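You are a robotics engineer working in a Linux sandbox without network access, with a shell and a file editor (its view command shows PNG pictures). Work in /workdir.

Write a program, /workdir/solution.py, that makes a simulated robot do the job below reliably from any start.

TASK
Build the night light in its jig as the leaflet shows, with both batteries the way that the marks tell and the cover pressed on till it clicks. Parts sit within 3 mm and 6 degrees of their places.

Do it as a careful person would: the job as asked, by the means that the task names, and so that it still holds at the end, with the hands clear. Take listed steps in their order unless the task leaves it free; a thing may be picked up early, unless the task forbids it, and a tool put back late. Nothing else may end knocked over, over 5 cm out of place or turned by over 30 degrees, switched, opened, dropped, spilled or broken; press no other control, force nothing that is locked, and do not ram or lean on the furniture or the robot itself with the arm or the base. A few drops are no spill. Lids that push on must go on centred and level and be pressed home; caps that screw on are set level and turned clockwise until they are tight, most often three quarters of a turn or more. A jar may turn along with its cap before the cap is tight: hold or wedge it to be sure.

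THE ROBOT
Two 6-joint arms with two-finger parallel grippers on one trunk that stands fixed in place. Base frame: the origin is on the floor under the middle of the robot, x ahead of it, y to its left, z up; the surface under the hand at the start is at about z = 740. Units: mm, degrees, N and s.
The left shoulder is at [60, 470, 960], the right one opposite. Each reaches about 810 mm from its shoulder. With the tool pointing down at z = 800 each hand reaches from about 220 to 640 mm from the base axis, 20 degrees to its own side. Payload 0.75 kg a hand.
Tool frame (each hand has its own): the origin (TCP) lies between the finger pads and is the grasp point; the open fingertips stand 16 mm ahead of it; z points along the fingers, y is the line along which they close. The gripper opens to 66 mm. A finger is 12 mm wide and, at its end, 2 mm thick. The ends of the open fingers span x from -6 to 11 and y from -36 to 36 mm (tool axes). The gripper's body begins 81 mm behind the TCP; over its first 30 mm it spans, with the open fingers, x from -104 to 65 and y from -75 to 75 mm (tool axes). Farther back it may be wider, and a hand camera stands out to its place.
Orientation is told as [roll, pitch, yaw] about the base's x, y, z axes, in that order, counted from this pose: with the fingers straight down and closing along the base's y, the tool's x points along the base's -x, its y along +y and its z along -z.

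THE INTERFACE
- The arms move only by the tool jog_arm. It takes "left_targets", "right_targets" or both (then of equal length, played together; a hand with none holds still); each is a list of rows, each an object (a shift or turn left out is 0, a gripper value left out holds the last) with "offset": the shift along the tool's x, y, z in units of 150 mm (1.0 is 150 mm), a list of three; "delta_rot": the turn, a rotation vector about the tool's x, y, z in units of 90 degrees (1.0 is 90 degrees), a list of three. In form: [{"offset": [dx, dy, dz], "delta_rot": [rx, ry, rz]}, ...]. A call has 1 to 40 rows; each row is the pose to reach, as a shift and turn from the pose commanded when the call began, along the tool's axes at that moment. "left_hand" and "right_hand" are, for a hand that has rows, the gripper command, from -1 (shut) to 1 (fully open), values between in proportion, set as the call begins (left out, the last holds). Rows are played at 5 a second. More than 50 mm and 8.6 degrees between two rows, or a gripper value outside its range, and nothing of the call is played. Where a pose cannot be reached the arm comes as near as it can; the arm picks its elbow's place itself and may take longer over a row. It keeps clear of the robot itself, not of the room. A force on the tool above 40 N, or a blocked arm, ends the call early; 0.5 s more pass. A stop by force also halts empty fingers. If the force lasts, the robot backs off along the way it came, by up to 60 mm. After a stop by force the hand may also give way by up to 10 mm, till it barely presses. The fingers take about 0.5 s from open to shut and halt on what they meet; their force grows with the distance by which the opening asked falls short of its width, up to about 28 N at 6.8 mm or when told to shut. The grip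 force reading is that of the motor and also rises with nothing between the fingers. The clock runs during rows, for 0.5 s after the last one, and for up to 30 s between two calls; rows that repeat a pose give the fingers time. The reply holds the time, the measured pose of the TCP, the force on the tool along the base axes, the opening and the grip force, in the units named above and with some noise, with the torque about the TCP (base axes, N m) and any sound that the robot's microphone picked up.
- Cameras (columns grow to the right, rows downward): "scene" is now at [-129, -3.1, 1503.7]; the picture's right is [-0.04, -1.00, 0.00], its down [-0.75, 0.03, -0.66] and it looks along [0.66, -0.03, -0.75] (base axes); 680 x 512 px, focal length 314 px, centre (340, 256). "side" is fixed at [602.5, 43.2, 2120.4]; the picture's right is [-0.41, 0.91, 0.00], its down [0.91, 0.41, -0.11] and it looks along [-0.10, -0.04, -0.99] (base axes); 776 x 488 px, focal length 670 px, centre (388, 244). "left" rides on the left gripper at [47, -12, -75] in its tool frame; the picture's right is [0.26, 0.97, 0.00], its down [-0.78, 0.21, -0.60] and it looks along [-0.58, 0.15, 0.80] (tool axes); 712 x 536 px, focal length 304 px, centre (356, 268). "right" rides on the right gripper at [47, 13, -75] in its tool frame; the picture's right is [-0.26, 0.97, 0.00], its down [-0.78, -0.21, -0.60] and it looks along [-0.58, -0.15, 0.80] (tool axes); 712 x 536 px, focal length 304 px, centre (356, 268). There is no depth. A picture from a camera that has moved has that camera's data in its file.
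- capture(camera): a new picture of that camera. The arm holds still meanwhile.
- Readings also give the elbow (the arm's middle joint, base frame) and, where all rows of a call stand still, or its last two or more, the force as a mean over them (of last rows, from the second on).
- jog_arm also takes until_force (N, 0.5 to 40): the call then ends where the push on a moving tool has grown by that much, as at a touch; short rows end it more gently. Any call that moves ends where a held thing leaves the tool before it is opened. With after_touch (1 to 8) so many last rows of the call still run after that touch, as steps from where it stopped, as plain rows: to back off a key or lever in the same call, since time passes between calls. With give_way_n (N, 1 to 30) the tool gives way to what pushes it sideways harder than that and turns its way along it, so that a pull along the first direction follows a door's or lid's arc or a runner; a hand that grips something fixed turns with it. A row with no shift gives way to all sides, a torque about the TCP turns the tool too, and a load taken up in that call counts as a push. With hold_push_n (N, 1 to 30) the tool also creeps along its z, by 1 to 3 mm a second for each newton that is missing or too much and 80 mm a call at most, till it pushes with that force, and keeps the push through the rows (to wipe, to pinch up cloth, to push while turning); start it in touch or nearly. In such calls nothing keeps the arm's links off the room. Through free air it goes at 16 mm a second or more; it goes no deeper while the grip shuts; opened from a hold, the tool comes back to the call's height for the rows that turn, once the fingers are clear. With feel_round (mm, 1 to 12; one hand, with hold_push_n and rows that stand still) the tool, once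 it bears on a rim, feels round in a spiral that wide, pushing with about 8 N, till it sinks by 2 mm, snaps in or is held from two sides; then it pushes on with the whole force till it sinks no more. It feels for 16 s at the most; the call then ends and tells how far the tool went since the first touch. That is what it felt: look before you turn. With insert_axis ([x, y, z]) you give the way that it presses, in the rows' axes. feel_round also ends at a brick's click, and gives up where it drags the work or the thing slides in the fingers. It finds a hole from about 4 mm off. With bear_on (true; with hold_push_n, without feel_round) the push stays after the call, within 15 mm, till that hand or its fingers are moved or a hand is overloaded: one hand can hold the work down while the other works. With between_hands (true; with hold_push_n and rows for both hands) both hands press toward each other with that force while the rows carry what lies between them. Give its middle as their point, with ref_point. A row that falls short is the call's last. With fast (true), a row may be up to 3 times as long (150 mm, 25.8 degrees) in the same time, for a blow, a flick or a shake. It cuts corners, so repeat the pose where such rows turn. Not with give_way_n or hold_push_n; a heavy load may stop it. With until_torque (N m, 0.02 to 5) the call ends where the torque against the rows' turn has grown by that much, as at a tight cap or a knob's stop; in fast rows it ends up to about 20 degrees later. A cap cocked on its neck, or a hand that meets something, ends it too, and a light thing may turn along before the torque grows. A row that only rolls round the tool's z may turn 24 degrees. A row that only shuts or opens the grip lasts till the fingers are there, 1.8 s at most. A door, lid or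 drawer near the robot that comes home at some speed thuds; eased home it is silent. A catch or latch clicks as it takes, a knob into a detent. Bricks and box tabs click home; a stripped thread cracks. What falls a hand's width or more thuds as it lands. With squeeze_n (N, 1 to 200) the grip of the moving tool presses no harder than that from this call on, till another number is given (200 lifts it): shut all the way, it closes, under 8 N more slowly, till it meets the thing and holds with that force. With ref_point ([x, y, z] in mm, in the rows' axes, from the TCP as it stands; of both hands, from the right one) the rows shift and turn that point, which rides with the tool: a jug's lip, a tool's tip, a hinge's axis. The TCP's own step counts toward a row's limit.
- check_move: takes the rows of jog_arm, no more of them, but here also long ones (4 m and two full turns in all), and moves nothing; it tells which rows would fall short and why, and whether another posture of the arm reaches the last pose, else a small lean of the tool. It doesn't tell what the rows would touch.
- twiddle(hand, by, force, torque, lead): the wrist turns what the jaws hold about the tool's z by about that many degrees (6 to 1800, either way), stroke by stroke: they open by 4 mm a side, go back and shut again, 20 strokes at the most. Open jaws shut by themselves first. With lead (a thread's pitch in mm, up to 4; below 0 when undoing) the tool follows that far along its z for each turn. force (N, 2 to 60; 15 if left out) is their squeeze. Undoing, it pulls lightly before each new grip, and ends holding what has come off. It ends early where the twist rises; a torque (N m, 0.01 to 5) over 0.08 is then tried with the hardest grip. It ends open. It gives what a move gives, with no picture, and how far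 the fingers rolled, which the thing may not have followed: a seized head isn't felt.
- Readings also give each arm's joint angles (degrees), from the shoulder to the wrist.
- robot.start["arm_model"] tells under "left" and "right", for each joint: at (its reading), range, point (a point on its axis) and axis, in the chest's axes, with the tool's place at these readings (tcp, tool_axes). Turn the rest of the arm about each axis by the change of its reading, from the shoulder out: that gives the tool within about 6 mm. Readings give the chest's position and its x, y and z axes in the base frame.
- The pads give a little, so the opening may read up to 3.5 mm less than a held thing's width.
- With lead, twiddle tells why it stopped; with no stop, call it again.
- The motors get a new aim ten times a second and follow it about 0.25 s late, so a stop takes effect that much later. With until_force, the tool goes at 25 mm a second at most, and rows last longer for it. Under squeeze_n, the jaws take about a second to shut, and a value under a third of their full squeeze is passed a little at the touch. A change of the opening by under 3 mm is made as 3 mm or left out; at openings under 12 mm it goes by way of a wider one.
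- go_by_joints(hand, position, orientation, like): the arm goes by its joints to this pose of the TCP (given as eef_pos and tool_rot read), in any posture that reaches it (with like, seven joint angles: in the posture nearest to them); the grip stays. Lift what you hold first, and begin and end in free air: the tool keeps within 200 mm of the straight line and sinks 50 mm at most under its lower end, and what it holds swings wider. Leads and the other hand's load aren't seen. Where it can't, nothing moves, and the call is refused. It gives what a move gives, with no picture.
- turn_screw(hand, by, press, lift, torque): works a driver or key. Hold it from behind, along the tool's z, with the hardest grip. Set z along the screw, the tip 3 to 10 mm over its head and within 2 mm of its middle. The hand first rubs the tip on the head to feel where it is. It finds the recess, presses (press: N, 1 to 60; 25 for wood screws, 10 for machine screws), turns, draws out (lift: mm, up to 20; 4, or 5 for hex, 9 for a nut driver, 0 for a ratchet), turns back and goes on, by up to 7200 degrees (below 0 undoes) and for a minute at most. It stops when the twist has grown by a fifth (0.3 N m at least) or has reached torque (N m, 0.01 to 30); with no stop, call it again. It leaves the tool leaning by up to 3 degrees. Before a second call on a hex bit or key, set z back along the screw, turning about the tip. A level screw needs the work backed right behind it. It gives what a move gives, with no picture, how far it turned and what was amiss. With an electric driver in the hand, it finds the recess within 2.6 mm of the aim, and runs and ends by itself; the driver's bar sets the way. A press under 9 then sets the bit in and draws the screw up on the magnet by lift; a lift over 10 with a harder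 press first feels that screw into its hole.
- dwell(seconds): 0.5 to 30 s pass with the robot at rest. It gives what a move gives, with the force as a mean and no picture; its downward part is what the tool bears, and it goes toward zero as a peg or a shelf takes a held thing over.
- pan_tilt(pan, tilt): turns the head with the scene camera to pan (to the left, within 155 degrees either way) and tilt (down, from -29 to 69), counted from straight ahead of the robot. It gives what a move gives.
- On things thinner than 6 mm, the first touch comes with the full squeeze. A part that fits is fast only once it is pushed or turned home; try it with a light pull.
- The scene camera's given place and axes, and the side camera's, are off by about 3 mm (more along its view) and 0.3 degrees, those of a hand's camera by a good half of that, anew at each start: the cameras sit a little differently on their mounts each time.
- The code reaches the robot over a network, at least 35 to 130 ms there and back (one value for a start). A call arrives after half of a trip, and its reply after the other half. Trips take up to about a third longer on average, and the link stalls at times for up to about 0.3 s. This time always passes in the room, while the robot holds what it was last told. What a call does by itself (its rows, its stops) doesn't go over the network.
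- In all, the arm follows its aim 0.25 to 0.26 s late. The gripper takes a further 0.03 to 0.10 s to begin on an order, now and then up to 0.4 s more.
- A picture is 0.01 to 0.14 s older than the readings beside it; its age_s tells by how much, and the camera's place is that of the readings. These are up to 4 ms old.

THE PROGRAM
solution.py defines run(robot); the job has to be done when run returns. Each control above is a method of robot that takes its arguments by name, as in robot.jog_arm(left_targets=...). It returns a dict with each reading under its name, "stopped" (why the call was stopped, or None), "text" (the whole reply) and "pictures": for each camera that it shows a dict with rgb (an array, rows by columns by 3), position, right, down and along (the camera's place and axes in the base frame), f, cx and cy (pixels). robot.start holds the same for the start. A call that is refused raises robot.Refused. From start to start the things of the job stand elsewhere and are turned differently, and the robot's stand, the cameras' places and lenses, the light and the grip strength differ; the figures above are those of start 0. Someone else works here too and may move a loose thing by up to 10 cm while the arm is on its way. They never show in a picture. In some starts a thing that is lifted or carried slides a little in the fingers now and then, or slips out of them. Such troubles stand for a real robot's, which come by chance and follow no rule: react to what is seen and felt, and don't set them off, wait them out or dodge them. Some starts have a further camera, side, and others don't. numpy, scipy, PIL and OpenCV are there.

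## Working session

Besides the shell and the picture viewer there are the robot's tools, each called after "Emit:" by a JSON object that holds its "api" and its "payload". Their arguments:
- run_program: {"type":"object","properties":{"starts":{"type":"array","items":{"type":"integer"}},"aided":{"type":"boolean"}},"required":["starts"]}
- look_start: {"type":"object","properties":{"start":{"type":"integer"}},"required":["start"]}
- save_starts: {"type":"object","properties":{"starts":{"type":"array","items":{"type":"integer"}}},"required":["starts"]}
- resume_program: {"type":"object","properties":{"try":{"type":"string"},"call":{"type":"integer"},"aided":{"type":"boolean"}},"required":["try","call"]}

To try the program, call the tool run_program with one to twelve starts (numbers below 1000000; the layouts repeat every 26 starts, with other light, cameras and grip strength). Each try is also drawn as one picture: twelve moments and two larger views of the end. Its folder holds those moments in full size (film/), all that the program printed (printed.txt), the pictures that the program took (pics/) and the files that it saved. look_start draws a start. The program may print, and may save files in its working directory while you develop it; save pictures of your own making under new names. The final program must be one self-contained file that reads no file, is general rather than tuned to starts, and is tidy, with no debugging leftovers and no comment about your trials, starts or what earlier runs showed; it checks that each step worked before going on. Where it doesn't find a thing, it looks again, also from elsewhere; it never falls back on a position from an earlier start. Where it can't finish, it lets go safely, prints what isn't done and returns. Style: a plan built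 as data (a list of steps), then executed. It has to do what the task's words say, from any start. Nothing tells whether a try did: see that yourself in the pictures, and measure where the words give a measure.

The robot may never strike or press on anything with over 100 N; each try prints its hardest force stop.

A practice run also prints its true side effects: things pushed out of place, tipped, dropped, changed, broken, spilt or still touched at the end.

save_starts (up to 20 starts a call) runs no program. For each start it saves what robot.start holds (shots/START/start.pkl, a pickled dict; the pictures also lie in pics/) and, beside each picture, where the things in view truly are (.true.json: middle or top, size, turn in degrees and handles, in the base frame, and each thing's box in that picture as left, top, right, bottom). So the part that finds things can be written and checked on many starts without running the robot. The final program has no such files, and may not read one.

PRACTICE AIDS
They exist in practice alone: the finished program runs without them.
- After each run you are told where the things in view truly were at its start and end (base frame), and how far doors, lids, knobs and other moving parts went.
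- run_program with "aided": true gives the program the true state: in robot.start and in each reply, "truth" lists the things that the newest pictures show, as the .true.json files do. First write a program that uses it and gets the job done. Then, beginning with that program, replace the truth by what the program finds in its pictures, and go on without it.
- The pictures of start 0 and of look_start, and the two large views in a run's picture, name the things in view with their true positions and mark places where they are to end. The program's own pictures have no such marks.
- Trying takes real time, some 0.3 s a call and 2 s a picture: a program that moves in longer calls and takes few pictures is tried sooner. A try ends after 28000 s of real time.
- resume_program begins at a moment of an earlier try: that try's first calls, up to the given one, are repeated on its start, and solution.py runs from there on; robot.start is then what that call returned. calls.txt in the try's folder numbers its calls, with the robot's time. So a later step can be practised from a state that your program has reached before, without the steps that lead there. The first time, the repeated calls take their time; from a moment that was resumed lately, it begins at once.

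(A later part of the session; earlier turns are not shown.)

```bash
cd /workdir && ls && wc -l src/*.py && cat src/a_geom.py src/b_things.py
```

```text
an11.py
an11b.py
an14.py
an4.py
an_n.py
an_t.py
base.py
build.py
core.py
dev.py
ed.py
exp.py
lg.py
mont.py
offline.py
old
ov.py
pics
plot.py
runs
sh.sh
shots
solution.py
src
start0
t_all.sh
t_dbg.py
t_hunt.py
t_plan.py
t_share.py
v
view_starts.py
vis.py
  187 src/a_geom.py
  165 src/b_things.py
  197 src/c_vision.py
  222 src/d_arms.py
  101 src/e_belief.py
  233 src/f_eyes.py
  262 src/g_planner.py
   87 src/h_hands.py
  322 src/i_builder.py
 1776 total
"""Builds the night light: two batteries, the light bar, the cover and three panes, in the leaflet's order.

The head camera finds the things roughly. The hand cameras then match shape models to the edges that they
see, and one Kalman filter holds the poses of all things together with the errors of both arms. While one
hand sets a part, the other hand's camera watches from the far side.
"""
from dataclasses import dataclass
from functools import lru_cache, partial
from itertools import permutations, product
from operator import attrgetter, itemgetter
from types import SimpleNamespace

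import cv2
import numpy as np
from scipy.spatial.transform import Rotation

# ---------------------------------------------------------------- geometry (mm, degrees)

X, Y, Z = np.eye(3)


def turn(vector):
    return Rotation.from_rotvec(vector, degrees=True).as_matrix()


def frame(position=(0, 0, 0), axes=np.eye(3)):
    pose = np.eye(4)
    pose[:3, :3], pose[:3, 3] = axes, position
    return pose


def inv(pose):
    return frame(-pose[:3, :3].T @ pose[:3, 3], pose[:3, :3].T)


def apply(pose, points):
    return np.asarray(points, float) @ pose[:3, :3].T + pose[:3, 3]


def to_twist(pose):
    return np.r_[pose[:3, 3], Rotation.from_matrix(pose[:3, :3]).as_rotvec(degrees=True)]


def from_twist(twist):
    return frame(twist[:3], turn(twist[3:]))


def swing(axis, degrees):
    """Turns about the x, y or z axis (0, 1, 2) for any array of angles."""
    angle = np.radians(degrees)
    pose = np.tile(np.eye(4), np.shape(angle) + (1, 1))
    i, j = (axis + 1) % 3, (axis + 2) % 3
    pose[..., i, i] = pose[..., j, j] = np.cos(angle)
    pose[..., j, i], pose[..., i, j] = np.sin(angle), -np.sin(angle)
    return pose


def placed(x, y, z, yaw=0.0):
    return frame((x, y, z)) @ swing(2, yaw)


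def raised(pose, rise):
    return frame(rise * Z) @ pose


def adjoint(pose):
    """Carries a small twist from a frame to the one in which that frame's pose is given."""
    axes = pose[:3, :3]
    return np.block([[axes, np.radians(np.cross(pose[:3, 3], axes.T).T)], [np.zeros((3, 3)), axes]])


def spread(*deviations):
    return np.diag(np.square(deviations, dtype=float))


def unit(vector):
    return vector / np.maximum(np.linalg.norm(vector, axis=-1, keepdims=True), 1e-12)


def apart(a, b):
    """Distance and angle between two poses."""
    twist = to_twist(inv(a) @ b)
    return np.linalg.norm(twist[:3]), np.linalg.norm(twist[3:])


def heading(pose):
    return np.degrees(np.arctan2(pose[1, 0], pose[0, 0]))


# ---------------------------------------------------------------- shapes

# Colours as shares of the table's white, and how far brightness (as a logarithm) and hue may stray.
PAINTS = {
    "table": ((0.85, 0.85, 0.85), 0.45, 0.045),
    "wood": ((0.82, 0.63, 0.37), 0.45, 0.045),
    "black": ((0.19, 0.19, 0.20), 0.55, 0.05),
    "red": ((0.95, 0.33, 0.26), 0.5, 0.12),
    "white": ((0.95, 0.95, 0.95), 0.4, 0.05),
    "metal": ((0.62, 0.60, 0.60), 0.6, 0.05),
    "brown": ((0.48, 0.32, 0.25), 0.5, 0.045),
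    "slot": ((0.10, 0.08, 0.06), 0.6, 0.08),
    "cell": ((0.17, 0.46, 0.28), 0.55, 0.07),
    "led": ((0.98, 0.80, 0.25), 0.35, 0.09),
    "green": ((0.30, 0.56, 0.26), 0.5, 0.06),
    "blue": ((0.22, 0.38, 0.75), 0.5, 0.08),
    "yellow": ((0.95, 0.77, 0.18), 0.45, 0.06),
    "glow": ((1.05, 1.02, 0.94), 0.1, 0.013),
    "steel": ((0.67, 0.61, 0.56), 0.16, 0.02),
    "paper": ((0.95, 0.95, 0.95), 0.14, 0.03),
    "finger": ((0.19, 0.19, 0.19), 0.7, 0.05),
    "unknown": ((0.5, 0.5, 0.5), 1e3, 1e3),
}
PAINT = {name: index for index, name in enumerate(PAINTS)}


class Solid:
    """A convex body between two rings of corners."""

    def __init__(self, low, high, paint, traced=True):
        n = len(low)
        self.corners = np.vstack([low, high]).astype(float)
        self.paint, self.traced = PAINT[paint], traced
        low, high = self.corners[:n], self.corners[n:]
        i, j = np.arange(n), (np.arange(n) + 1) % n
        caps = [np.cross(ring, ring[j]).sum(0) for ring in (low, high)]
        normals = unit(np.vstack([np.cross(high[j] - low, high - low[j]), caps]))
        anchors = np.vstack([(low + low[j] + high + high[j]) / 4, low[0], high[0]])
        self.centre = self.corners.mean(0)
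        self.radius = np.linalg.norm(self.corners - self.centre, axis=1).max()
        self.normals = normals * np.sign(np.sum(normals * (anchors - self.centre), 1))[:, None]
        self.offsets = (self.normals @ self.corners.T).max(1)
        self.edges = self.corners[np.vstack([np.c_[i, j], np.c_[i, j] + n, np.c_[i, i + n]])]
        self.faces = np.vstack([np.c_[i, i * 0 + n], np.c_[i, i * 0 + n + 1], np.c_[(i - 1) % n, i]])

    def cast(self, origin, rays):
        """How far along each unit ray the solid begins."""
        slope = rays @ self.normals.T
        reach = (self.offsets - self.normals @ origin) / np.where(np.abs(slope) < 1e-12, 1e-12, slope)
        enter = np.where(slope < 0, reach, 0).max(1)
        leave = np.where(slope >= 0, reach, np.inf).min(1)
        return np.where(enter < leave, enter, np.inf)

    def outline(self, eye):
        """The edges that may show from the eye: contours and sharp creases."""
        front = (self.normals @ eye > self.offsets)[self.faces]
        sharp = np.sum(self.normals[self.faces[:, 0]] * self.normals[self.faces[:, 1]], 1) < 0.8
        return np.flatnonzero((front[:, 0] != front[:, 1]) | (front.all(1) & sharp))

    def clearance(self, points):
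        """A lower bound of each point's distance; below zero inside."""
        return (points @ self.normals.T - self.offsets).max(-1)


def prism(outline, axis, start, end, paint, traced=True):
    rings = [np.insert(np.asarray(outline, float), axis, level, axis=1) for level in (start, end)]
    return Solid(*rings, paint, traced)


def box(x, y, length, width, bottom, top, paint, traced=True):
    outline = np.array([[-1, -1], [1, -1], [1, 1], [-1, 1]]) * [length / 2, width / 2] + [x, y]
    return prism(outline, 2, bottom, top, paint, traced)


def mark(x, y, length, width, level, paint):
    return box(x, y, length, width, level - 0.02, level + 0.02, paint)


def circle(a, b, radius, corners=12):
    angles = np.arange(corners) * 2 * np.pi / corners
    return np.c_[a + radius * np.cos(angles), b + radius * np.sin(angles)]


def cast(scene, eye, rays):
    """Distance and paint of what each ray meets first in a list of (solids, pose)."""
    depth, paint = np.full(len(rays), np.inf), np.full(len(rays), PAINT["unknown"])
    for solids, pose in scene:
        origin, local = apply(inv(pose), eye), rays @ pose[:3, :3]
        towards = np.array([solid.centre for solid in solids]) - origin
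        slack = np.sum(towards ** 2, 1) - np.array([solid.radius for solid in solids]) ** 2
        near = (towards @ local.T > np.sqrt(np.maximum(slack, 0))[:, None]) | (slack <= 0)[:, None]
        for solid, chosen in zip(solids, near):
            chosen = np.flatnonzero(chosen)
            if len(chosen):
                distance = solid.cast(origin, local[chosen])
                first = distance < depth[chosen]
                depth[chosen[first]], paint[chosen[first]] = distance[first], solid.paint
    return depth, paint


# ---------------------------------------------------------------- the things of the job
# Each has x along its length, -y to its front and z up from its underside (a battery: from its axis).

TABLE_TOP = 740.0
WORK_AREA = (250, 900, -520, 560)


@dataclass
class Kind:
    solids: list            # what the cameras see
    hull: list              # what the arms keep clear of
    signs: tuple = ()       # for the search: (paint, whether it is there, points)
    yaws: tuple = ()        # the turns that the search tries
    pitch: float = 8.0      # the search's grid
    blur: float = 0.0       # detail finer than this is averaged for the search
    level: float = 0.0      # its usual height over the table
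    holds: tuple = ()       # where the fingertips may go: (along, height, turn about z, width, cost)
    margins: tuple = ()     # how much wider than that the fingers may open: (mm, cost)
    picks: tuple = ()       # how the hand may be turned against it at a pick: (poses, costs)
    puts: tuple = ()        # how it may be turned against its seat at a put
    two_ended: bool = True  # whether it is the same when turned end for end
    echoes: tuple = ()      # shifts that lay most of its pattern on itself
    entry: float = 0.0      # how far over its seat it first meets the guides
    caught: float = 0.0     # how far over its seat the guides surely have it
    headroom: float = 0.0   # the rise that frees it from its seat, and the open fingers from it
    presses: tuple = ()     # like holds: where the fingertips may press it home
    forces: tuple = ()      # the forces to try for that, through the grip and then with the fingertips


def grid(xs, ys, z):
    return np.array(list(product(xs, ys, [z])), float)


def around(length, width, z):
    """Points on the four sides of a rectangle."""
    shares = np.linspace(-0.4, 0.4, 4)
    return np.vstack([grid(shares * length, (-width / 2, width / 2), z),
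                      grid((-length / 2, length / 2), shares * width, z)])


def stances(rolls, ends=(0,), pivot=0.0, edge=0.0):
    """Turns end for end, and rolls (degrees, cost) about the length at the height pivot.

    They lift the part so that a point which lies edge to its side does not sink.
    """
    rolls = [(0, 0.0)] + [(sign * angle, cost) for angle, cost in rolls for sign in (-1, 1)]
    poses = [placed(0, 0, pivot + edge * np.sin(np.radians(abs(roll))), end) @ swing(0, roll) @ frame(-pivot * Z)
             for end, (roll, _) in product(ends, rolls)]
    return np.array(poses), np.array([cost for _, cost in rolls] * len(ends))


def jig_kind():
    rim = [box(0, side * 36.73, 209.5, 16.25, 0, 12, "wood") for side in (-1, 1)]
    rim += [box(side * 95.13, 0, 19.25, 57.2, 0, 12, "wood") for side in (-1, 1)]
    chassis = [box(0, 0, 157, 43, 4, 18, "black")]
    chassis += [prism(circle(x, 0, radius), 2, 18, top, "black")
                for x in (-68, 68) for radius, top in ((5, 33), (1.9, 41.5))]
    chassis += [box(x, 0, 5.5, 13, 18, 29, "unknown", False) for x in (-57.8, 0, 57.8)]
    chassis += [box(x, y, 6, 3, 18, 25, "black", False) for x in (-48, -10, 10, 48) for y in (-8.8, 8.8)]
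    signs = (("black", True, grid(np.linspace(-72, 72, 8), (-19, 19), 15)),
             ("wood", True, around(190, 74, 12)), ("wood", False, around(236, 116, 6)))
    return Kind(rim + [box(0, 0, 171, 57.2, 4, 12, "black")] + chassis,
                [box(0, 0, 210, 90, 0, 12, "wood")] + chassis, signs, FACING_ROBOT, 5)


def tray_kind():
    board = [box(0, 0, 199.5, 229.4, 0, 8, "wood")]
    fittings = [box(x, 0, 8, 40, 8, 16, "wood", False) for x in (-40, 40)]
    fittings += [box(x, y, 6, 4, 8, 13, "wood", False) for x in (-63, -26, 26, 63) for y in (-84, -65)]
    signs = (("wood", True, around(180, 210, 8)), ("wood", False, around(222, 254, 4)))
    return Kind(board + fittings, board + fittings, signs, FACING_ROBOT, 6)


def rack_kind():
    board = [box(0, 0, 140, 179.5, 0, 17.7, "wood")]
    signs = (("wood", True, np.vstack([around(128, 160, 18), grid((-40, 0, 40), (-80, -72), 18)])),
             ("wood", False, around(170, 212, 6)), ("black", False, grid((-40, 0, 40), (-40, 0, 40), 18)))
    return Kind(board, board, signs, FACING_ROBOT, 6)


def leaflet_kind():
    def on_sheet(points):
        return np.array([(u, 0.446 * v, 0.895 * v) for u, v in points])
    stand = [prism([(-4, 0), (130, 270), (140, 270), (196, 0)], 0, -213, 213, "unknown", False)]
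    ink = [(-170, 234), (-135, 222), (-100, 210), (-20, 222), (25, 208), (135, 210), (-150, 148), (-115, 138),
           (0, 120), (0, 152), (135, 120), (135, 148), (-133, 32), (-133, 62), (-15, 44), (18, 30), (3, 75),
           (85, 48), (135, 48), (185, 48)]
    blank = [(u, v) for u in (-186, -82, -50, 52, 88, 184) for v in (118, 150)]
    blank += [(u, v) for u in (-180, -90, -50, 52) for v in (30, 60)] + [(u, 290) for u in (20, 100, 180)]
    return Kind(stand, stand, (("paper", False, on_sheet(ink)), ("paper", True, on_sheet(blank))), FACING_ROBOT)


def battery_kind():
    solids = [prism(circle(0, 0, 7, 24), 0, -25, 9, "cell"), prism(circle(0, 0, 7, 24), 0, 9, 24, "white"),
              prism(circle(0, 0, 6.4), 0, -25.02, -24.98, "unknown", False)]
    signs = (("cell", True, grid(np.linspace(-21, 5, 7), (-2, 2), 3)),
             ("cell", False, np.vstack([grid((-18, -8, 2), (-13, 13), 0), grid((-33, 17), (-3, 3), 0)])))
    holds = [(x, z, 0, 14, (x / 9) ** 2 + cost) for x in range(-16, 17, 4) for z, cost in ((-4.8, 0), (-3, 1.5))]
    holds += [(0, z, 90, 50, 3 + cost) for z, cost in ((-4.8, 0), (-3, 0.5))]
    rolls = ((6, 0.3), (12, 1.0), (18, 3), (25, 8), (33, 14))
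    return Kind(solids, [prism(circle(0, 0, 7.1, 16), 0, -25, 25, "cell")], signs, tuple(range(0, 360, 10)), 2.5,
                level=7, holds=holds, margins=((11, 0), (6, 1.5)), picks=stances(rolls, edge=2),
                puts=stances(rolls, edge=7), two_ended=False, entry=11, caught=8, headroom=30,
                presses=[(x, 6.5, 0, 5, (x / 6) ** 2) for x in (-8, -4, 0, 4, 8)], forces=((6, 11), (8, 14, 22, 30)))


def bar_kind():
    body = [box(0, 0, 152, 36, 0, 7, "metal")]
    face = [mark(0, 0, 112.5, 32.2, 7, "white")]
    face += [mark((i - 3.5) * 13.72 - 0.4, j * 10.88, 8.1, 5.4, 7.03, "led") for i in range(8) for j in (-1, 0, 1)]
    face += [prism(circle(x, 0, 2.8), 2, 6.98, 7.02, "unknown") for x in (-68, 68)]
    signs = (("glow", True, grid(np.linspace(-46, 46, 7), (-7, 7), 7)), ("steel", True, grid((-66, 66), (-9, 0, 9), 7)),
             ("glow", False, around(134, 50, 7)))
    holds = [(x, z, 0, 36, (x / 32) ** 2 + cost) for x in range(-56, 57, 8) for z, cost in ((-2, 0), (1.5, 0.5))]
    return Kind(body + face, body, signs, tuple(range(0, 180, 6)), 4, blur=3.5, level=14, holds=holds,
                margins=((11, 0), (6, 1)), picks=stances(((3, 0.5), (6, 2), (10, 6)), pivot=3.5),
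                puts=stances(((2, 2), (4, 9)), (0, 180), edge=18), echoes=(13.72 * X, 10.88 * Y),
                entry=9, caught=4, headroom=28)


def cover_kind():
    body = [box(0, 0, 170, 56, 0, 42.4, "brown")]
    slots = [mark(0, y, 91.7, 4, 42.4, "slot") for y in (-12, 0, 12)]
    signs = (("brown", True, grid(np.linspace(-74, 74, 8), (-20, 20), 40)),
             ("brown", False, np.vstack([around(236, 130, 22), around(210, 104, 22)])))
    holds = [(x, z, 0, 56, (x / 36) ** 2 + cost) for x in range(-72, 73, 8) for z, cost in ((20, 0), (25, 0.5))]
    return Kind(body + slots, body, signs, tuple(range(0, 180, 6)), 6, level=3, holds=holds, margins=((10, 0),),
                picks=stances(((3, 0.6), (6, 2.5), (10, 7), (14, 12), (18, 20), (22, 30)), pivot=25),
                puts=stances(((2, 2), (4, 9)), (0, 180), edge=28), echoes=(12 * Y,), entry=4.2, caught=3.2, headroom=48,
                presses=[(x, 42.4, 0, 11, (x / 15) ** 2) for x in range(-40, 41, 10)],
                forces=((10, 17, 24, 30), (16, 24, 30, 30)))


def pane_kind(top_edge, paint):
    """A pane from its upper outline, counted from the shoulders over its tab."""
    top_edge = np.array(top_edge, float) + [0, TAB_DEPTH]
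    solids = [prism(np.vstack([[[60, TAB_DEPTH], [-60, TAB_DEPTH]], top_edge]), 1, -1.5, 1.5, paint),
              prism([(-45, 0), (45, 0), (45, TAB_DEPTH), (-45, TAB_DEPTH)], 1, -1.5, 1.5, paint)]
    holds = [(x, np.interp(x, *top_edge.T) - depth, 0, 3, (x / 30) ** 2 + (40 - depth) / 25)
             for x in range(-50, 51, 10) for depth in (16, 24, 32, 40) if np.interp(x, *top_edge.T) - depth > 22]
    return Kind(solids, solids, holds=holds, margins=((17, 0),), picks=stances(((2, 0.5), (4, 2), (6, 8)), pivot=6),
                puts=stances(((2, 2), (4, 8))), two_ended=False, entry=TAB_DEPTH, caught=7, headroom=50)


FACING_ROBOT = tuple(range(-126, -53, 3))
TAB_DEPTH = 12.0
BAYS = (-29, 29)
MARK_REACH, MARK_SIDE = 17.8, 14.7
BATTERIES = ("first battery", "second battery")
PANES = ("meadow pane", "mountain pane", "sun pane")
FIXTURES = ("jig", "tray", "rack")
RACK_SLOTS = [placed(0, y, 17.7 - TAB_DEPTH) for y in (-65, 0, 65)]
ROOM = [box(600, 0, 1200, 1800, TABLE_TOP - 30, TABLE_TOP, "table", False),
        box(0, 0, 380, 1100, 0, 835, "unknown", False)]


def make_kinds():
    arc = np.radians(np.linspace(180, 0, 25))
    return {"jig": jig_kind(), "tray": tray_kind(), "rack": rack_kind(), "leaflet": leaflet_kind(),
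            "light bar": bar_kind(), "cover": cover_kind(), **dict.fromkeys(BATTERIES, battery_kind()),
            "meadow pane": pane_kind([(x, 48.1 - 16.3 * (x / 60) ** 2) for x in range(-60, 61, 12)], "green"),
            "mountain pane": pane_kind([(-60, 42.5), (-14, 81.2), (0, 86.1), (14, 81.2), (60, 42.5)], "blue"),
            "sun pane": pane_kind(np.c_[60 * np.cos(arc), 64.2 + 60 * np.sin(arc)], "yellow")}
```

```bash
cd /workdir && cat src/c_vision.py src/d_arms.py
```

```text
# ---------------------------------------------------------------- seeing

def tone(rgb):
    """Brightness and two hue values of white-balanced colours."""
    total = np.maximum(rgb.sum(-1), 0) + 0.25
    red, green, blue = np.moveaxis(rgb, -1, 0)
    return np.stack([np.log(total), (red - green) / total, (green - blue) / total], -1)


TONES = tone(np.array([colour for colour, _, _ in PAINTS.values()]))
PALE = np.isin(list(PAINTS), ("table", "white", "metal", "unknown"))
SPREADS = np.array([(light, hue, hue) for _, light, hue in PAINTS.values()])


def mismatch(tones, paint):
    return np.sum(((tones - TONES[paint]) / SPREADS[paint]) ** 2, -1)


def table_white(rgb):
    """The colour of the brighter part of the table, which fills much of every picture."""
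    pixels = rgb[::4, ::4].reshape(-1, 3).astype(float)
    pixels = pixels[pixels.sum(1) > np.percentile(pixels.sum(1), 55)]
    grey = np.ptp(pixels, axis=1) / pixels.max(1)
    return np.percentile(pixels[grey <= np.percentile(grey, 60)], 60, axis=0)


class View:
    """A picture with its lens; all geometry here is in the camera's frame."""

    def __init__(self, picture, white=None):
        self.pose = frame(picture["position"], Rotation.from_matrix(
            np.c_[picture["right"], picture["down"], picture["along"]]).as_matrix())
        self.f, self.centre = picture["f"], np.array([picture["cx"], picture["cy"]]) - 0.5
        self.white = table_white(picture["rgb"]) if white is None else white
        self.rgb = cv2.GaussianBlur((picture["rgb"] / self.white).astype(np.float32), (0, 0), 0.6)
        self.size = np.array(self.rgb.shape[1::-1])

    def project(self, points):
        return self.centre + self.f * points[..., :2] / np.maximum(points[..., 2:], 1e-3)

    def rays(self, pixels):
        flat = (pixels - self.centre) / self.f
        return unit(np.concatenate([flat, np.ones_like(flat[..., :1])], -1))

    def inside(self, pixels, margin=3):
        return np.all((pixels > margin) & (pixels < self.size - 1 - margin), -1)

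    def colours(self, pixels):
        grid = pixels.astype(np.float32).reshape(-1, pixels.shape[-2], 2)
        found = cv2.remap(self.rgb, grid, None, cv2.INTER_LINEAR, borderMode=cv2.BORDER_REPLICATE)
        return found.reshape(pixels.shape[:-1] + (3,))

    def trace(self, solids, pose, others, spacing=4.0):
        """Points on the visible edges of a shape, with their normals and the paints on both sides."""
        eye = inv(pose)[:3, 3]
        ends = np.vstack([solid.edges[solid.outline(eye)] for solid in solids if solid.traced])
        seen = apply(pose, ends)
        length = np.linalg.norm(ends[:, 1] - ends[:, 0], axis=1) * self.f / np.maximum(seen[..., 2].mean(1), 60)
        counts = np.clip(np.round(length / spacing), 1, 120).astype(int)
        edge = np.repeat(np.arange(len(ends)), counts)
        share = (np.arange(len(edge)) - (np.cumsum(counts) - counts)[edge] + 0.5) / counts[edge]
        along = ends[edge, 1] - ends[edge, 0]
        points = ends[edge, 0] + share[:, None] * along
        seen = apply(pose, points)
        pixels = self.project(seen)
        tangent = self.project(apply(pose, points + 1e-3 * along)) - pixels
        weight = np.minimum(np.linalg.norm(tangent, axis=1) * 1e3 / counts[edge] / spacing, 1)
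        keep = (seen[:, 2] > 15) & self.inside(pixels, 4) & (weight > 0.15)
        points, seen, pixels, weight = points[keep], seen[keep], pixels[keep], weight[keep]
        normals = unit(tangent[keep] @ [[0, 1], [-1, 0]])
        probes = pixels + np.array([0, -0.4, 0.4, -1.8, 1.8])[:, None, None] * normals
        depth, paint = cast([(solids, pose)] + others, np.zeros(3), self.rays(probes).reshape(-1, 3))
        depth, paint = depth.reshape(5, -1), paint.reshape(5, -1)
        keep = (depth[0] > np.linalg.norm(seen, axis=1) - 0.5) & (paint[1] != paint[2])
        keep &= (paint[1] == paint[3]) & (paint[2] == paint[4])
        if solids[0].paint != PAINT["finger"]:
            keep &= np.all(paint != PAINT["finger"], 0)
        return points[keep], pixels[keep], normals[keep], paint[1:3, keep], weight[keep]

    def search(self, pixels, normals, paints, reach):
        """Along each normal, the offset of the best edge between the two paints, and its merit."""
        pace = 0.5 if reach < 12 else 1.0
        side, slope = int(2 / pace), int(1 / pace)
        steps = np.arange(-round(reach / pace) - side, round(reach / pace) + side + 1) * pace
        line = pixels[:, None] + steps[:, None] * normals[:, None]
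        tangent = (normals @ [[0, 1], [-1, 0]])[:, None]
        profile = sum(self.colours(line + k * tangent) for k in (-1, 0, 1)) / 3
        change = np.linalg.norm(np.roll(profile, -slope, 1) - np.roll(profile, slope, 1), axis=2)
        tones = tone(profile)
        before, after = tones[:, :-2 * side], tones[:, 2 * side:]
        first, second = paints[0][:, None], paints[1][:, None]
        misfit = [np.minimum(mismatch(here, paint), np.where(paint == PAINT["table"], 4, 99))
                  + 2 * (paint == PAINT["unknown"]) for here, paint in ((before, first), (after, second))]
        wanted = unit((TONES[second] - TONES[first]) * [1, 6, 6])
        agree = np.sum(unit((after - before) * [1, 6, 6]) * wanted, -1)
        agree = np.where((first == PAINT["unknown"]) | (second == PAINT["unknown"]), 1, np.clip(agree + 0.3, 0, 1))
        lower, middle, upper = (change[:, side + k:len(steps) - side + k] for k in (-1, 0, 1))
        merit = (middle >= lower) * (middle > upper) * middle ** 2 / (middle ** 2 + 0.1 ** 2)
        merit *= agree * np.exp(-(misfit[0] + misfit[1]) / 10) * self.inside(line[:, side:-side], 1)
        best = np.arange(len(pixels)), np.argmax(merit * np.exp(-(steps[side:-side] / reach) ** 2), 1)
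        bend = np.minimum(lower[best] - 2 * middle[best] + upper[best], -1e-6)
        shift = np.clip(0.5 * (lower[best] - upper[best]) / bend, -0.5, 0.5)
        return steps[side:-side][best[1]] + pace * shift, merit[best]


class Fit:
    """The pose of a shape in a picture, drawn from a guess toward the edges that are seen.

    share tells how much of its clear outline was found and count at how many points; expected is that
    outline's length in points. knowledge and pull are the normal equations of the edges alone.
    """

    def __init__(self, view, solids, guess, doubt, others, start, leeway):
        """doubt is the guess's covariance, as a twist in the shape's frame; the search from start takes leeway of it."""
        self.pose, self.share, self.count, self.expected, self.surprise = start, 0.0, 0.0, 0.0, 0.0
        trust = np.linalg.inv(doubt)
        for reach in self.reaches(view, solids, leeway ** 2 * doubt):
            points, pixels, normals, paints, weight = view.trace(solids, self.pose, others, 4 + reach / 6)
            if len(points) < 6:
                self.share = self.count = 0.0
                return
            offsets, merit = view.search(pixels, normals, paints, reach)
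            targets = pixels + offsets[:, None] * normals
            for width in np.array([0.6, 0.4, 0.25, 0.2]) * reach:
                seen = apply(self.pose, points)
                error = np.sum((targets - view.project(seen)) * normals, 1)
                slopes = self.slopes(view, points, normals)
                worth = weight * merit / (1 + (error / max(width, 0.7)) ** 2) ** 2 / (0.8 + reach / 8) ** 2
                self.knowledge, pull = slopes.T * worth @ slopes, slopes.T @ (worth * error)
                step = np.linalg.solve(self.knowledge + trust, pull - trust @ to_twist(inv(guess) @ self.pose))
                self.pose, self.pull = self.pose @ from_twist(step), pull - self.knowledge @ step
            clear = weight * ~(PALE[paints[0]] & PALE[paints[1]])
            self.count, self.expected = np.sum(clear * (np.abs(error) < 1.2) * (merit > 0.15)), clear.sum()
            self.share = self.count / max(self.expected, 1)
        moved = to_twist(inv(guess) @ self.pose)
        self.surprise = np.sqrt(moved @ trust @ moved)

    @property
    def merit(self):
        return self.count - (self.expected - self.count) - self.surprise ** 2

    def slopes(self, view, points, normals):
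        """How far each point moves along its normal in the picture, for a twist of the shape."""
        seen = apply(self.pose, points)
        depth = np.maximum(seen[:, 2:], 30)
        shift = np.c_[normals, -np.sum(normals * seen[:, :2], 1) / depth[:, 0]] * view.f / depth @ self.pose[:3, :3]
        return np.c_[shift, np.radians(np.cross(points, shift))]

    def reaches(self, view, solids, doubt):
        """Search widths in pixels, from what the doubt allows down to a narrow one."""
        corners = np.vstack([solid.corners for solid in solids if solid.traced])
        corners = corners[view.inside(view.project(apply(self.pose, corners)), -80)]
        if not len(corners):
            return []
        slopes = np.vstack([self.slopes(view, corners, np.tile(way, (len(corners), 1))) for way in np.eye(2)])
        widest = np.clip(2.5 * np.sqrt(np.percentile(np.sum(slopes @ doubt * slopes, 1), 80)), 6, 60)
        return np.geomspace(widest, 3, int(np.log(widest / 3) / 0.45) + 2)


def hunt(view, camera, kind, hidden):
    """The likeliest places of a kind of thing on the table, each with its misfit from 0 to 1.

    hidden marks the pixels that show something else and so tell nothing.
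    """
    x0, x1, y0, y1 = WORK_AREA
    xs, ys = np.arange(x0, x1, kind.pitch), np.arange(y0, y1, kind.pitch)
    centres, back = grid(xs, ys, TABLE_TOP + kind.level), inv(camera)
    blur = kind.blur * view.f * max(-camera[2, 2], 0.6) / (camera[2, 3] - TABLE_TOP)
    tones = tone(cv2.GaussianBlur(view.rgb, (0, 0), blur) if blur else view.rgb)
    misfits = {paint: np.pad(np.where(hidden, 0.5, np.clip(mismatch(tones, PAINT[paint]) / 8 - 0.25, 0, 1)), 1,
                             constant_values=0.5) for paint, _, _ in kind.signs}

    def misfit(paint, present, points):
        pixels = np.clip(np.round(view.project(apply(back, points))) + 1, 0, view.size + 1).astype(int)
        found = misfits[paint][pixels[..., 1], pixels[..., 0]]
        return found if present else 1 - found

    paint, present, points = kind.signs[0]
    near = (misfit(paint, present, centres + points[:, 2].mean() * Z) < 0.4).reshape(len(xs), -1).astype(np.uint8)
    span = 2 * int(np.linalg.norm(points[:, :2], axis=1).min() / kind.pitch) + 5
    centres = centres[cv2.dilate(near, np.ones((span, span), np.uint8)).ravel() > 0]
    weights = [1.0] + [1 / (len(kind.signs) - 1)] * (len(kind.signs) - 1)
    costs = np.array([sum(weight / 2 * misfit(paint, present, centres[:, None] + apply(swing(2, yaw), points)).mean(1)
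                          for weight, (paint, present, points) in zip(weights, kind.signs)) for yaw in kind.yaws])
    places = []
    while len(places) < 3 and costs.size and costs.min() < 0.42:
        yaw, best = np.unravel_index(np.argmin(costs), costs.shape)
        nearby = np.linalg.norm(centres - centres[best], axis=1) < 20
        turned = (np.array(kind.yaws) - kind.yaws[yaw] + 90) % 180 - 90
        same_way = np.abs((np.array(kind.yaws) - kind.yaws[yaw] + 180) % 360 - 180) < (181 if kind.two_ended else 30)
        weight = np.maximum(costs[yaw, best] + 0.03 - costs[:, nearby], 0) * (same_way & (np.abs(turned) < 30))[:, None]
        weight /= weight.sum()
        places.append((costs[yaw, best], placed(*weight.sum(0) @ centres[nearby], kind.yaws[yaw] + weight.sum(1) @ turned)))
        costs[:, nearby] = 1
    return places


# ---------------------------------------------------------------- the arms

SIDES = {"left": 1, "right": -1}
OTHER = {"left": "right", "right": "left"}
SHOULDER = np.array([60.0, 470.0, 960.0])
UPPER_ARM, FOREARM, HAND = np.array([60.0, 0.0, 300.0]), 300.0, 199.7
UPPER_LENGTH, BEND = np.linalg.norm(UPPER_ARM), np.degrees(np.arctan2(UPPER_ARM[0], UPPER_ARM[2]))
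JOINT_AXES = (2, 1, 1, 2, 1, 2)
LINKS = [frame(shift) for shift in (0 * Z, UPPER_ARM, FOREARM * Z, 0 * Z, 0 * Z, HAND * Z)]
LOWEST = np.array([-120, -100, BEND + 8, -150, 10, -174])
HIGHEST = np.array([120, 69.8, 170, 150, 125, 174])
FRICTION = np.array([0.22, 0.72, 0.28, 0.16, 0.12, 0.2])
EASING = np.array([0.5, 1, 1, 0.5, 1, 0.5])
TOOL_DOWN = np.diag([-1.0, 1.0, -1.0])
PARKED = np.array([0.0, 0.0, 95.0, 0.0, 85.0, 0.0])


class Trouble(Exception):
    """A step went wrong in a way that a fresh try may mend."""


def joint_signs(side):
    return np.array([-SIDES[side], 1, 1, -SIDES[side], 1, -SIDES[side]])


def links(side, joints):
    """The frame of each joint and, last, of the tool."""
    pose, frames = frame(SHOULDER * [1, SIDES[side], 1]), []
    for axis, angle, link in zip(JOINT_AXES, np.moveaxis(joints * joint_signs(side), -1, 0), LINKS):
        frames.append(pose @ swing(axis, angle))
        pose = frames[-1] @ link
    return frames + [pose]


def tool_at(side, joints):
    return links(side, joints)[-1]


def joint_slopes(side, joints, pose):
    """The twist of a frame that rides on the tool, for one degree of each joint."""
    back = inv(pose)
    return np.array([adjoint(back @ link)[:, 3 + axis] for link, axis in zip(links(side, joints), JOINT_AXES)]).T \
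        * joint_signs(side)


def joints_for(side, tool):
    """The elbow-up posture for any array of tool poses; the elbow is straight where they are out of reach."""
    x, y, z = np.moveaxis(tool[..., :3, 3] - HAND * tool[..., :3, 2] - SHOULDER * [1, SIDES[side], 1], -1, 0)
    cosine = (x * x + y * y + z * z - UPPER_LENGTH ** 2 - FOREARM ** 2) / (2 * UPPER_LENGTH * FOREARM)
    elbow = np.arccos(np.clip(cosine, -1, 1))
    pitch = np.arctan2(np.hypot(x, y), z) - np.arctan2(FOREARM * np.sin(elbow), UPPER_LENGTH + FOREARM * np.cos(elbow))
    azimuth, pitch, elbow = np.degrees([np.arctan2(y, x), pitch, elbow])
    rest = np.swapaxes(swing(2, azimuth) @ swing(1, pitch + elbow), -1, -2) @ tool
    wrist = np.degrees([np.arctan2(rest[..., 1, 2], rest[..., 0, 2]), np.arccos(np.clip(rest[..., 2, 2], -1, 1)),
                        np.arctan2(rest[..., 2, 1], -rest[..., 2, 0])])
    return np.stack([azimuth, pitch - BEND, elbow + BEND, *wrist], -1) * joint_signs(side)


def strain(joints, leeway=0.0):
    """How near postures are to the joints' ends and to singular postures; infinite when too near."""
    turn_, shoulder, elbow, roll, wrist, twist = np.moveaxis(joints, -1, 0)
    nearness = np.stack([(np.abs(turn_) - 90) / 25, (shoulder - 63) / 6.3, (BEND + 36 - elbow) / 20, (elbow - 140) / 25,
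                         (np.abs(roll) - 80) / 45, (40 - wrist) / 22, (wrist - 100) / 20, (np.abs(twist) - 150) / 18])
    return np.where(nearness.max(0) > 1 + leeway, np.inf, 3 * np.sum(np.maximum(nearness, 0) ** 2, 0))


def sag(side, joints):
    """How far the arm's weight draws each joint beyond its command."""
    elbow, tool = (np.linalg.norm(link[:2, 3] - SHOULDER[:2] * [1, SIDES[side]]) for link in links(side, joints)[2::4])
    return np.array([0, 1.65 * tool / 665, 0.45 * (tool - elbow) / 370, 0, 0, 0])


def read_tool(reply, side):
    axes = Rotation.from_euler("xyz", reply[f"{side}_tool_rot"], degrees=True).as_matrix() @ TOOL_DOWN
    return frame(reply[f"{side}_eef_pos"], axes)


def sharpen(side, joints, tool):
    """Joint readings refined by the finer reading of the tool's pose."""
    weights = np.array([10, 10, 10, 25, 25, 25])
    rough = tool_at(side, joints)
    slopes = weights[:, None] * joint_slopes(side, joints, rough)
    return joints + np.linalg.solve(slopes.T @ slopes + 1000 * np.eye(6), slopes.T @ (weights * to_twist(inv(rough) @ tool)))


def between(side, start, end, pace):
    """Postures from start (left out) to end, so close that the tool goes at most pace mm or pace / 4 degrees."""
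    tools = tool_at(side, np.linspace(start, end, 9))
    way = np.max([apart(a, b) for a, b in zip(tools, tools[1:])], 0) * [8, 32]
    return np.linspace(start, end, int(max(*way, 4 * np.abs(end - start).max()) / pace) + 2)[1:]


FINGER_SECTIONS = ((16, -2, 8, 0.25, 1.95), (-30, -17.7, 17.5, 4.4, 21.2), (-42, -21, 28, 6, 32), (-80, -21, 28, 8, 32))
GRIPPER_BLOCKS = ((0, 0, 66, 150, -112, -81), (0, 0, 66, 80, -170, -112), (-72, 0, 80, 48, -140, -95),
                  (52, 0, 28, 50, -100, -68))


@lru_cache(maxsize=64)
def finger_solids(gap):
    rings = np.array([[(x, y + gap / 2, z) for x, y in ((x1, y0), (x1, y1), (x0, y1), (x0, y0))]
                      for z, x0, x1, y0, y1 in FINGER_SECTIONS])
    return [Solid(rings[k] * [1, side, 1], rings[k + 1] * [1, side, 1], "finger", k == 0)
            for side in (-1, 1) for k in range(3)]


GRIPPER_BODY = [box(*block, "finger", False) for block in GRIPPER_BLOCKS]


def skin(solids, spacing):
    """Points along the edges of solids."""
    ends = np.vstack([solid.edges for solid in solids])
    points = np.vstack([np.linspace(a, b, int(np.linalg.norm(b - a) / spacing) + 2) for a, b in ends])
    return np.unique(np.round(points, 1), axis=0)


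def gripper_points():
    """Points on the shut gripper, their shifts for 1 mm of opening, and the berth that each needs."""
    fingers = finger_solids(0)
    moving = np.vstack([skin(fingers[::3], 4), skin(fingers[1::3] + fingers[2::3], 14)])
    points = np.vstack([moving, skin(GRIPPER_BODY, 14), grid(range(-20, 21, 20), range(-60, 61, 15), -81)])
    shifts = np.sign(points) * Y / 2 * (np.arange(len(points)) < len(moving))[:, None]
    return points, shifts, np.interp(points[:, 2], (-80, -30, 16), (5, 2, 0))


class Arm:
    """One arm: its readings, and commands that make up for the sag and the friction of its joints.

    aim is the tool pose that the robot was last told, and sent the posture that this should lead to. trim is
    what has to be added to a wished posture hereabouts. drag tells for each joint which way it went last.
    """

    def __init__(self, side):
        self.side, self.aim, self.sent, self.joints, self.gap = side, None, None, None, None
        self.drag, self.trim = np.zeros(6), np.zeros(6)

    def read(self, reply):
        joints = np.delete(reply[f"{self.side}_joint angles"], 2)
        self.joints = sharpen(self.side, joints, read_tool(reply, self.side))
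        self.gap = reply[f"{self.side}_finger_gap"]

    def commands(self, postures, calm=0):
        """The joint commands that lead through these postures; in the last calm ones, friction holds the arm sideways."""
        commands = []
        for index, posture in enumerate(postures + self.trim):
            self.drag = np.clip(self.drag + (posture - self.sent) / (0.03 + 0.06 * FRICTION), -1, 1)
            self.drag *= EASING if index >= len(postures) - calm else 1
            self.sent = posture
            commands.append(np.clip(posture - sag(self.side, posture) + FRICTION * self.drag, LOWEST, HIGHEST))
        return commands


class Arms:
    """The robot's calls. clicks counts the clicks that it has heard."""

    def __init__(self, robot):
        self.robot, self.arms, self.clicks = robot, {side: Arm(side) for side in SIDES}, 0
        for arm in self.arms.values():
            arm.read(robot.start)

    def __getitem__(self, side):
        return self.arms[side]

    def call(self, control, **arguments):
        try:
            reply = getattr(self.robot, control)(**arguments)
        except self.robot.Refused as refusal:
            raise Trouble(f"{control} was refused: {refusal}") from refusal
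        self.clicks += any(sound in str(reply.get("heard")) for sound in ("snap", "click"))
        return reply

    def picture(self, camera):
        return self.call("capture", camera=camera)["pictures"][camera]

    def move(self, side, aim, control, **arguments):
        """Makes a call that moves an arm; aim is its commanded pose afterwards, unless the call is cut short."""
        reply = self.call(control, **arguments)
        for arm in self.arms.values():
            arm.read(reply)
        self[side].aim = None if reply["stopped"] or "commanded pose is now" in reply["text"] else aim
        if aim is not None and self[side].aim is None:
            raise Trouble(f"the {side} arm was stopped: {reply['stopped']}")

    def go(self, side, posture):
        """Goes by the joints, through free air; this also makes the commanded pose known."""
        arm = self[side]
        arm.sent, arm.drag, arm.trim = arm.joints, np.zeros(6), np.zeros(6)
        command = arm.commands(posture[None])[0]
        aim = tool_at(side, command)
        angles = Rotation.from_matrix(aim[:3, :3] @ TOOL_DOWN).as_euler("xyz", degrees=True)
        self.move(side, aim, "go_by_joints", hand=side, position=aim[:3, 3].tolist(), orientation=angles.tolist(),
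                  like=np.insert(command, 2, 0).tolist())

    def relax(self, side):
        """Takes the load off an arm where it stands."""
        self.go(side, self[side].joints)

    def jog(self, side, aims, **options):
        twists = [to_twist(inv(self[side].aim) @ aim) for aim in aims]
        rows = [{"offset": (twist[:3] / 150).tolist(), "delta_rot": (twist[3:] / 90).tolist()} for twist in twists]
        self.move(side, aims[-1], "jog_arm", **{f"{side}_targets": rows}, **options)

    def follow(self, side, postures, calm=0):
        commands = [joints_for(side, self[side].aim), *self[side].commands(postures, calm)]
        commands = np.vstack([between(side, a, b, 32) for a, b in zip(commands, commands[1:] + commands[-1:])])
        for first in range(0, len(commands), 40):
            self.jog(side, tool_at(side, commands[first:first + 40]))

    def grip(self, side, gap):
        self.jog(side, [self[side].aim] * 3, **{f"{side}_hand": float(np.clip(gap / 33 - 1, -1, 1))})

    def push_till_click(self, side, forces):
        """Bears down ever harder, along the way in which the shoulder yields; tells whether something clicked."""
        arm, clicks = self[side], self.clicks
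        axis = unit(joint_slopes(side, arm.joints, tool_at(side, arm.joints))[:3, 1])
        rows = [{"offset": [0, 0, 0], "delta_rot": [0, 0, 0]}] * 15
        for force in forces:
            if self.clicks == clicks:
                self.move(side, None, "jog_arm", **{f"{side}_targets": rows}, hold_push_n=force, insert_axis=axis.tolist())
        self.relax(side)
        return self.clicks > clicks
```

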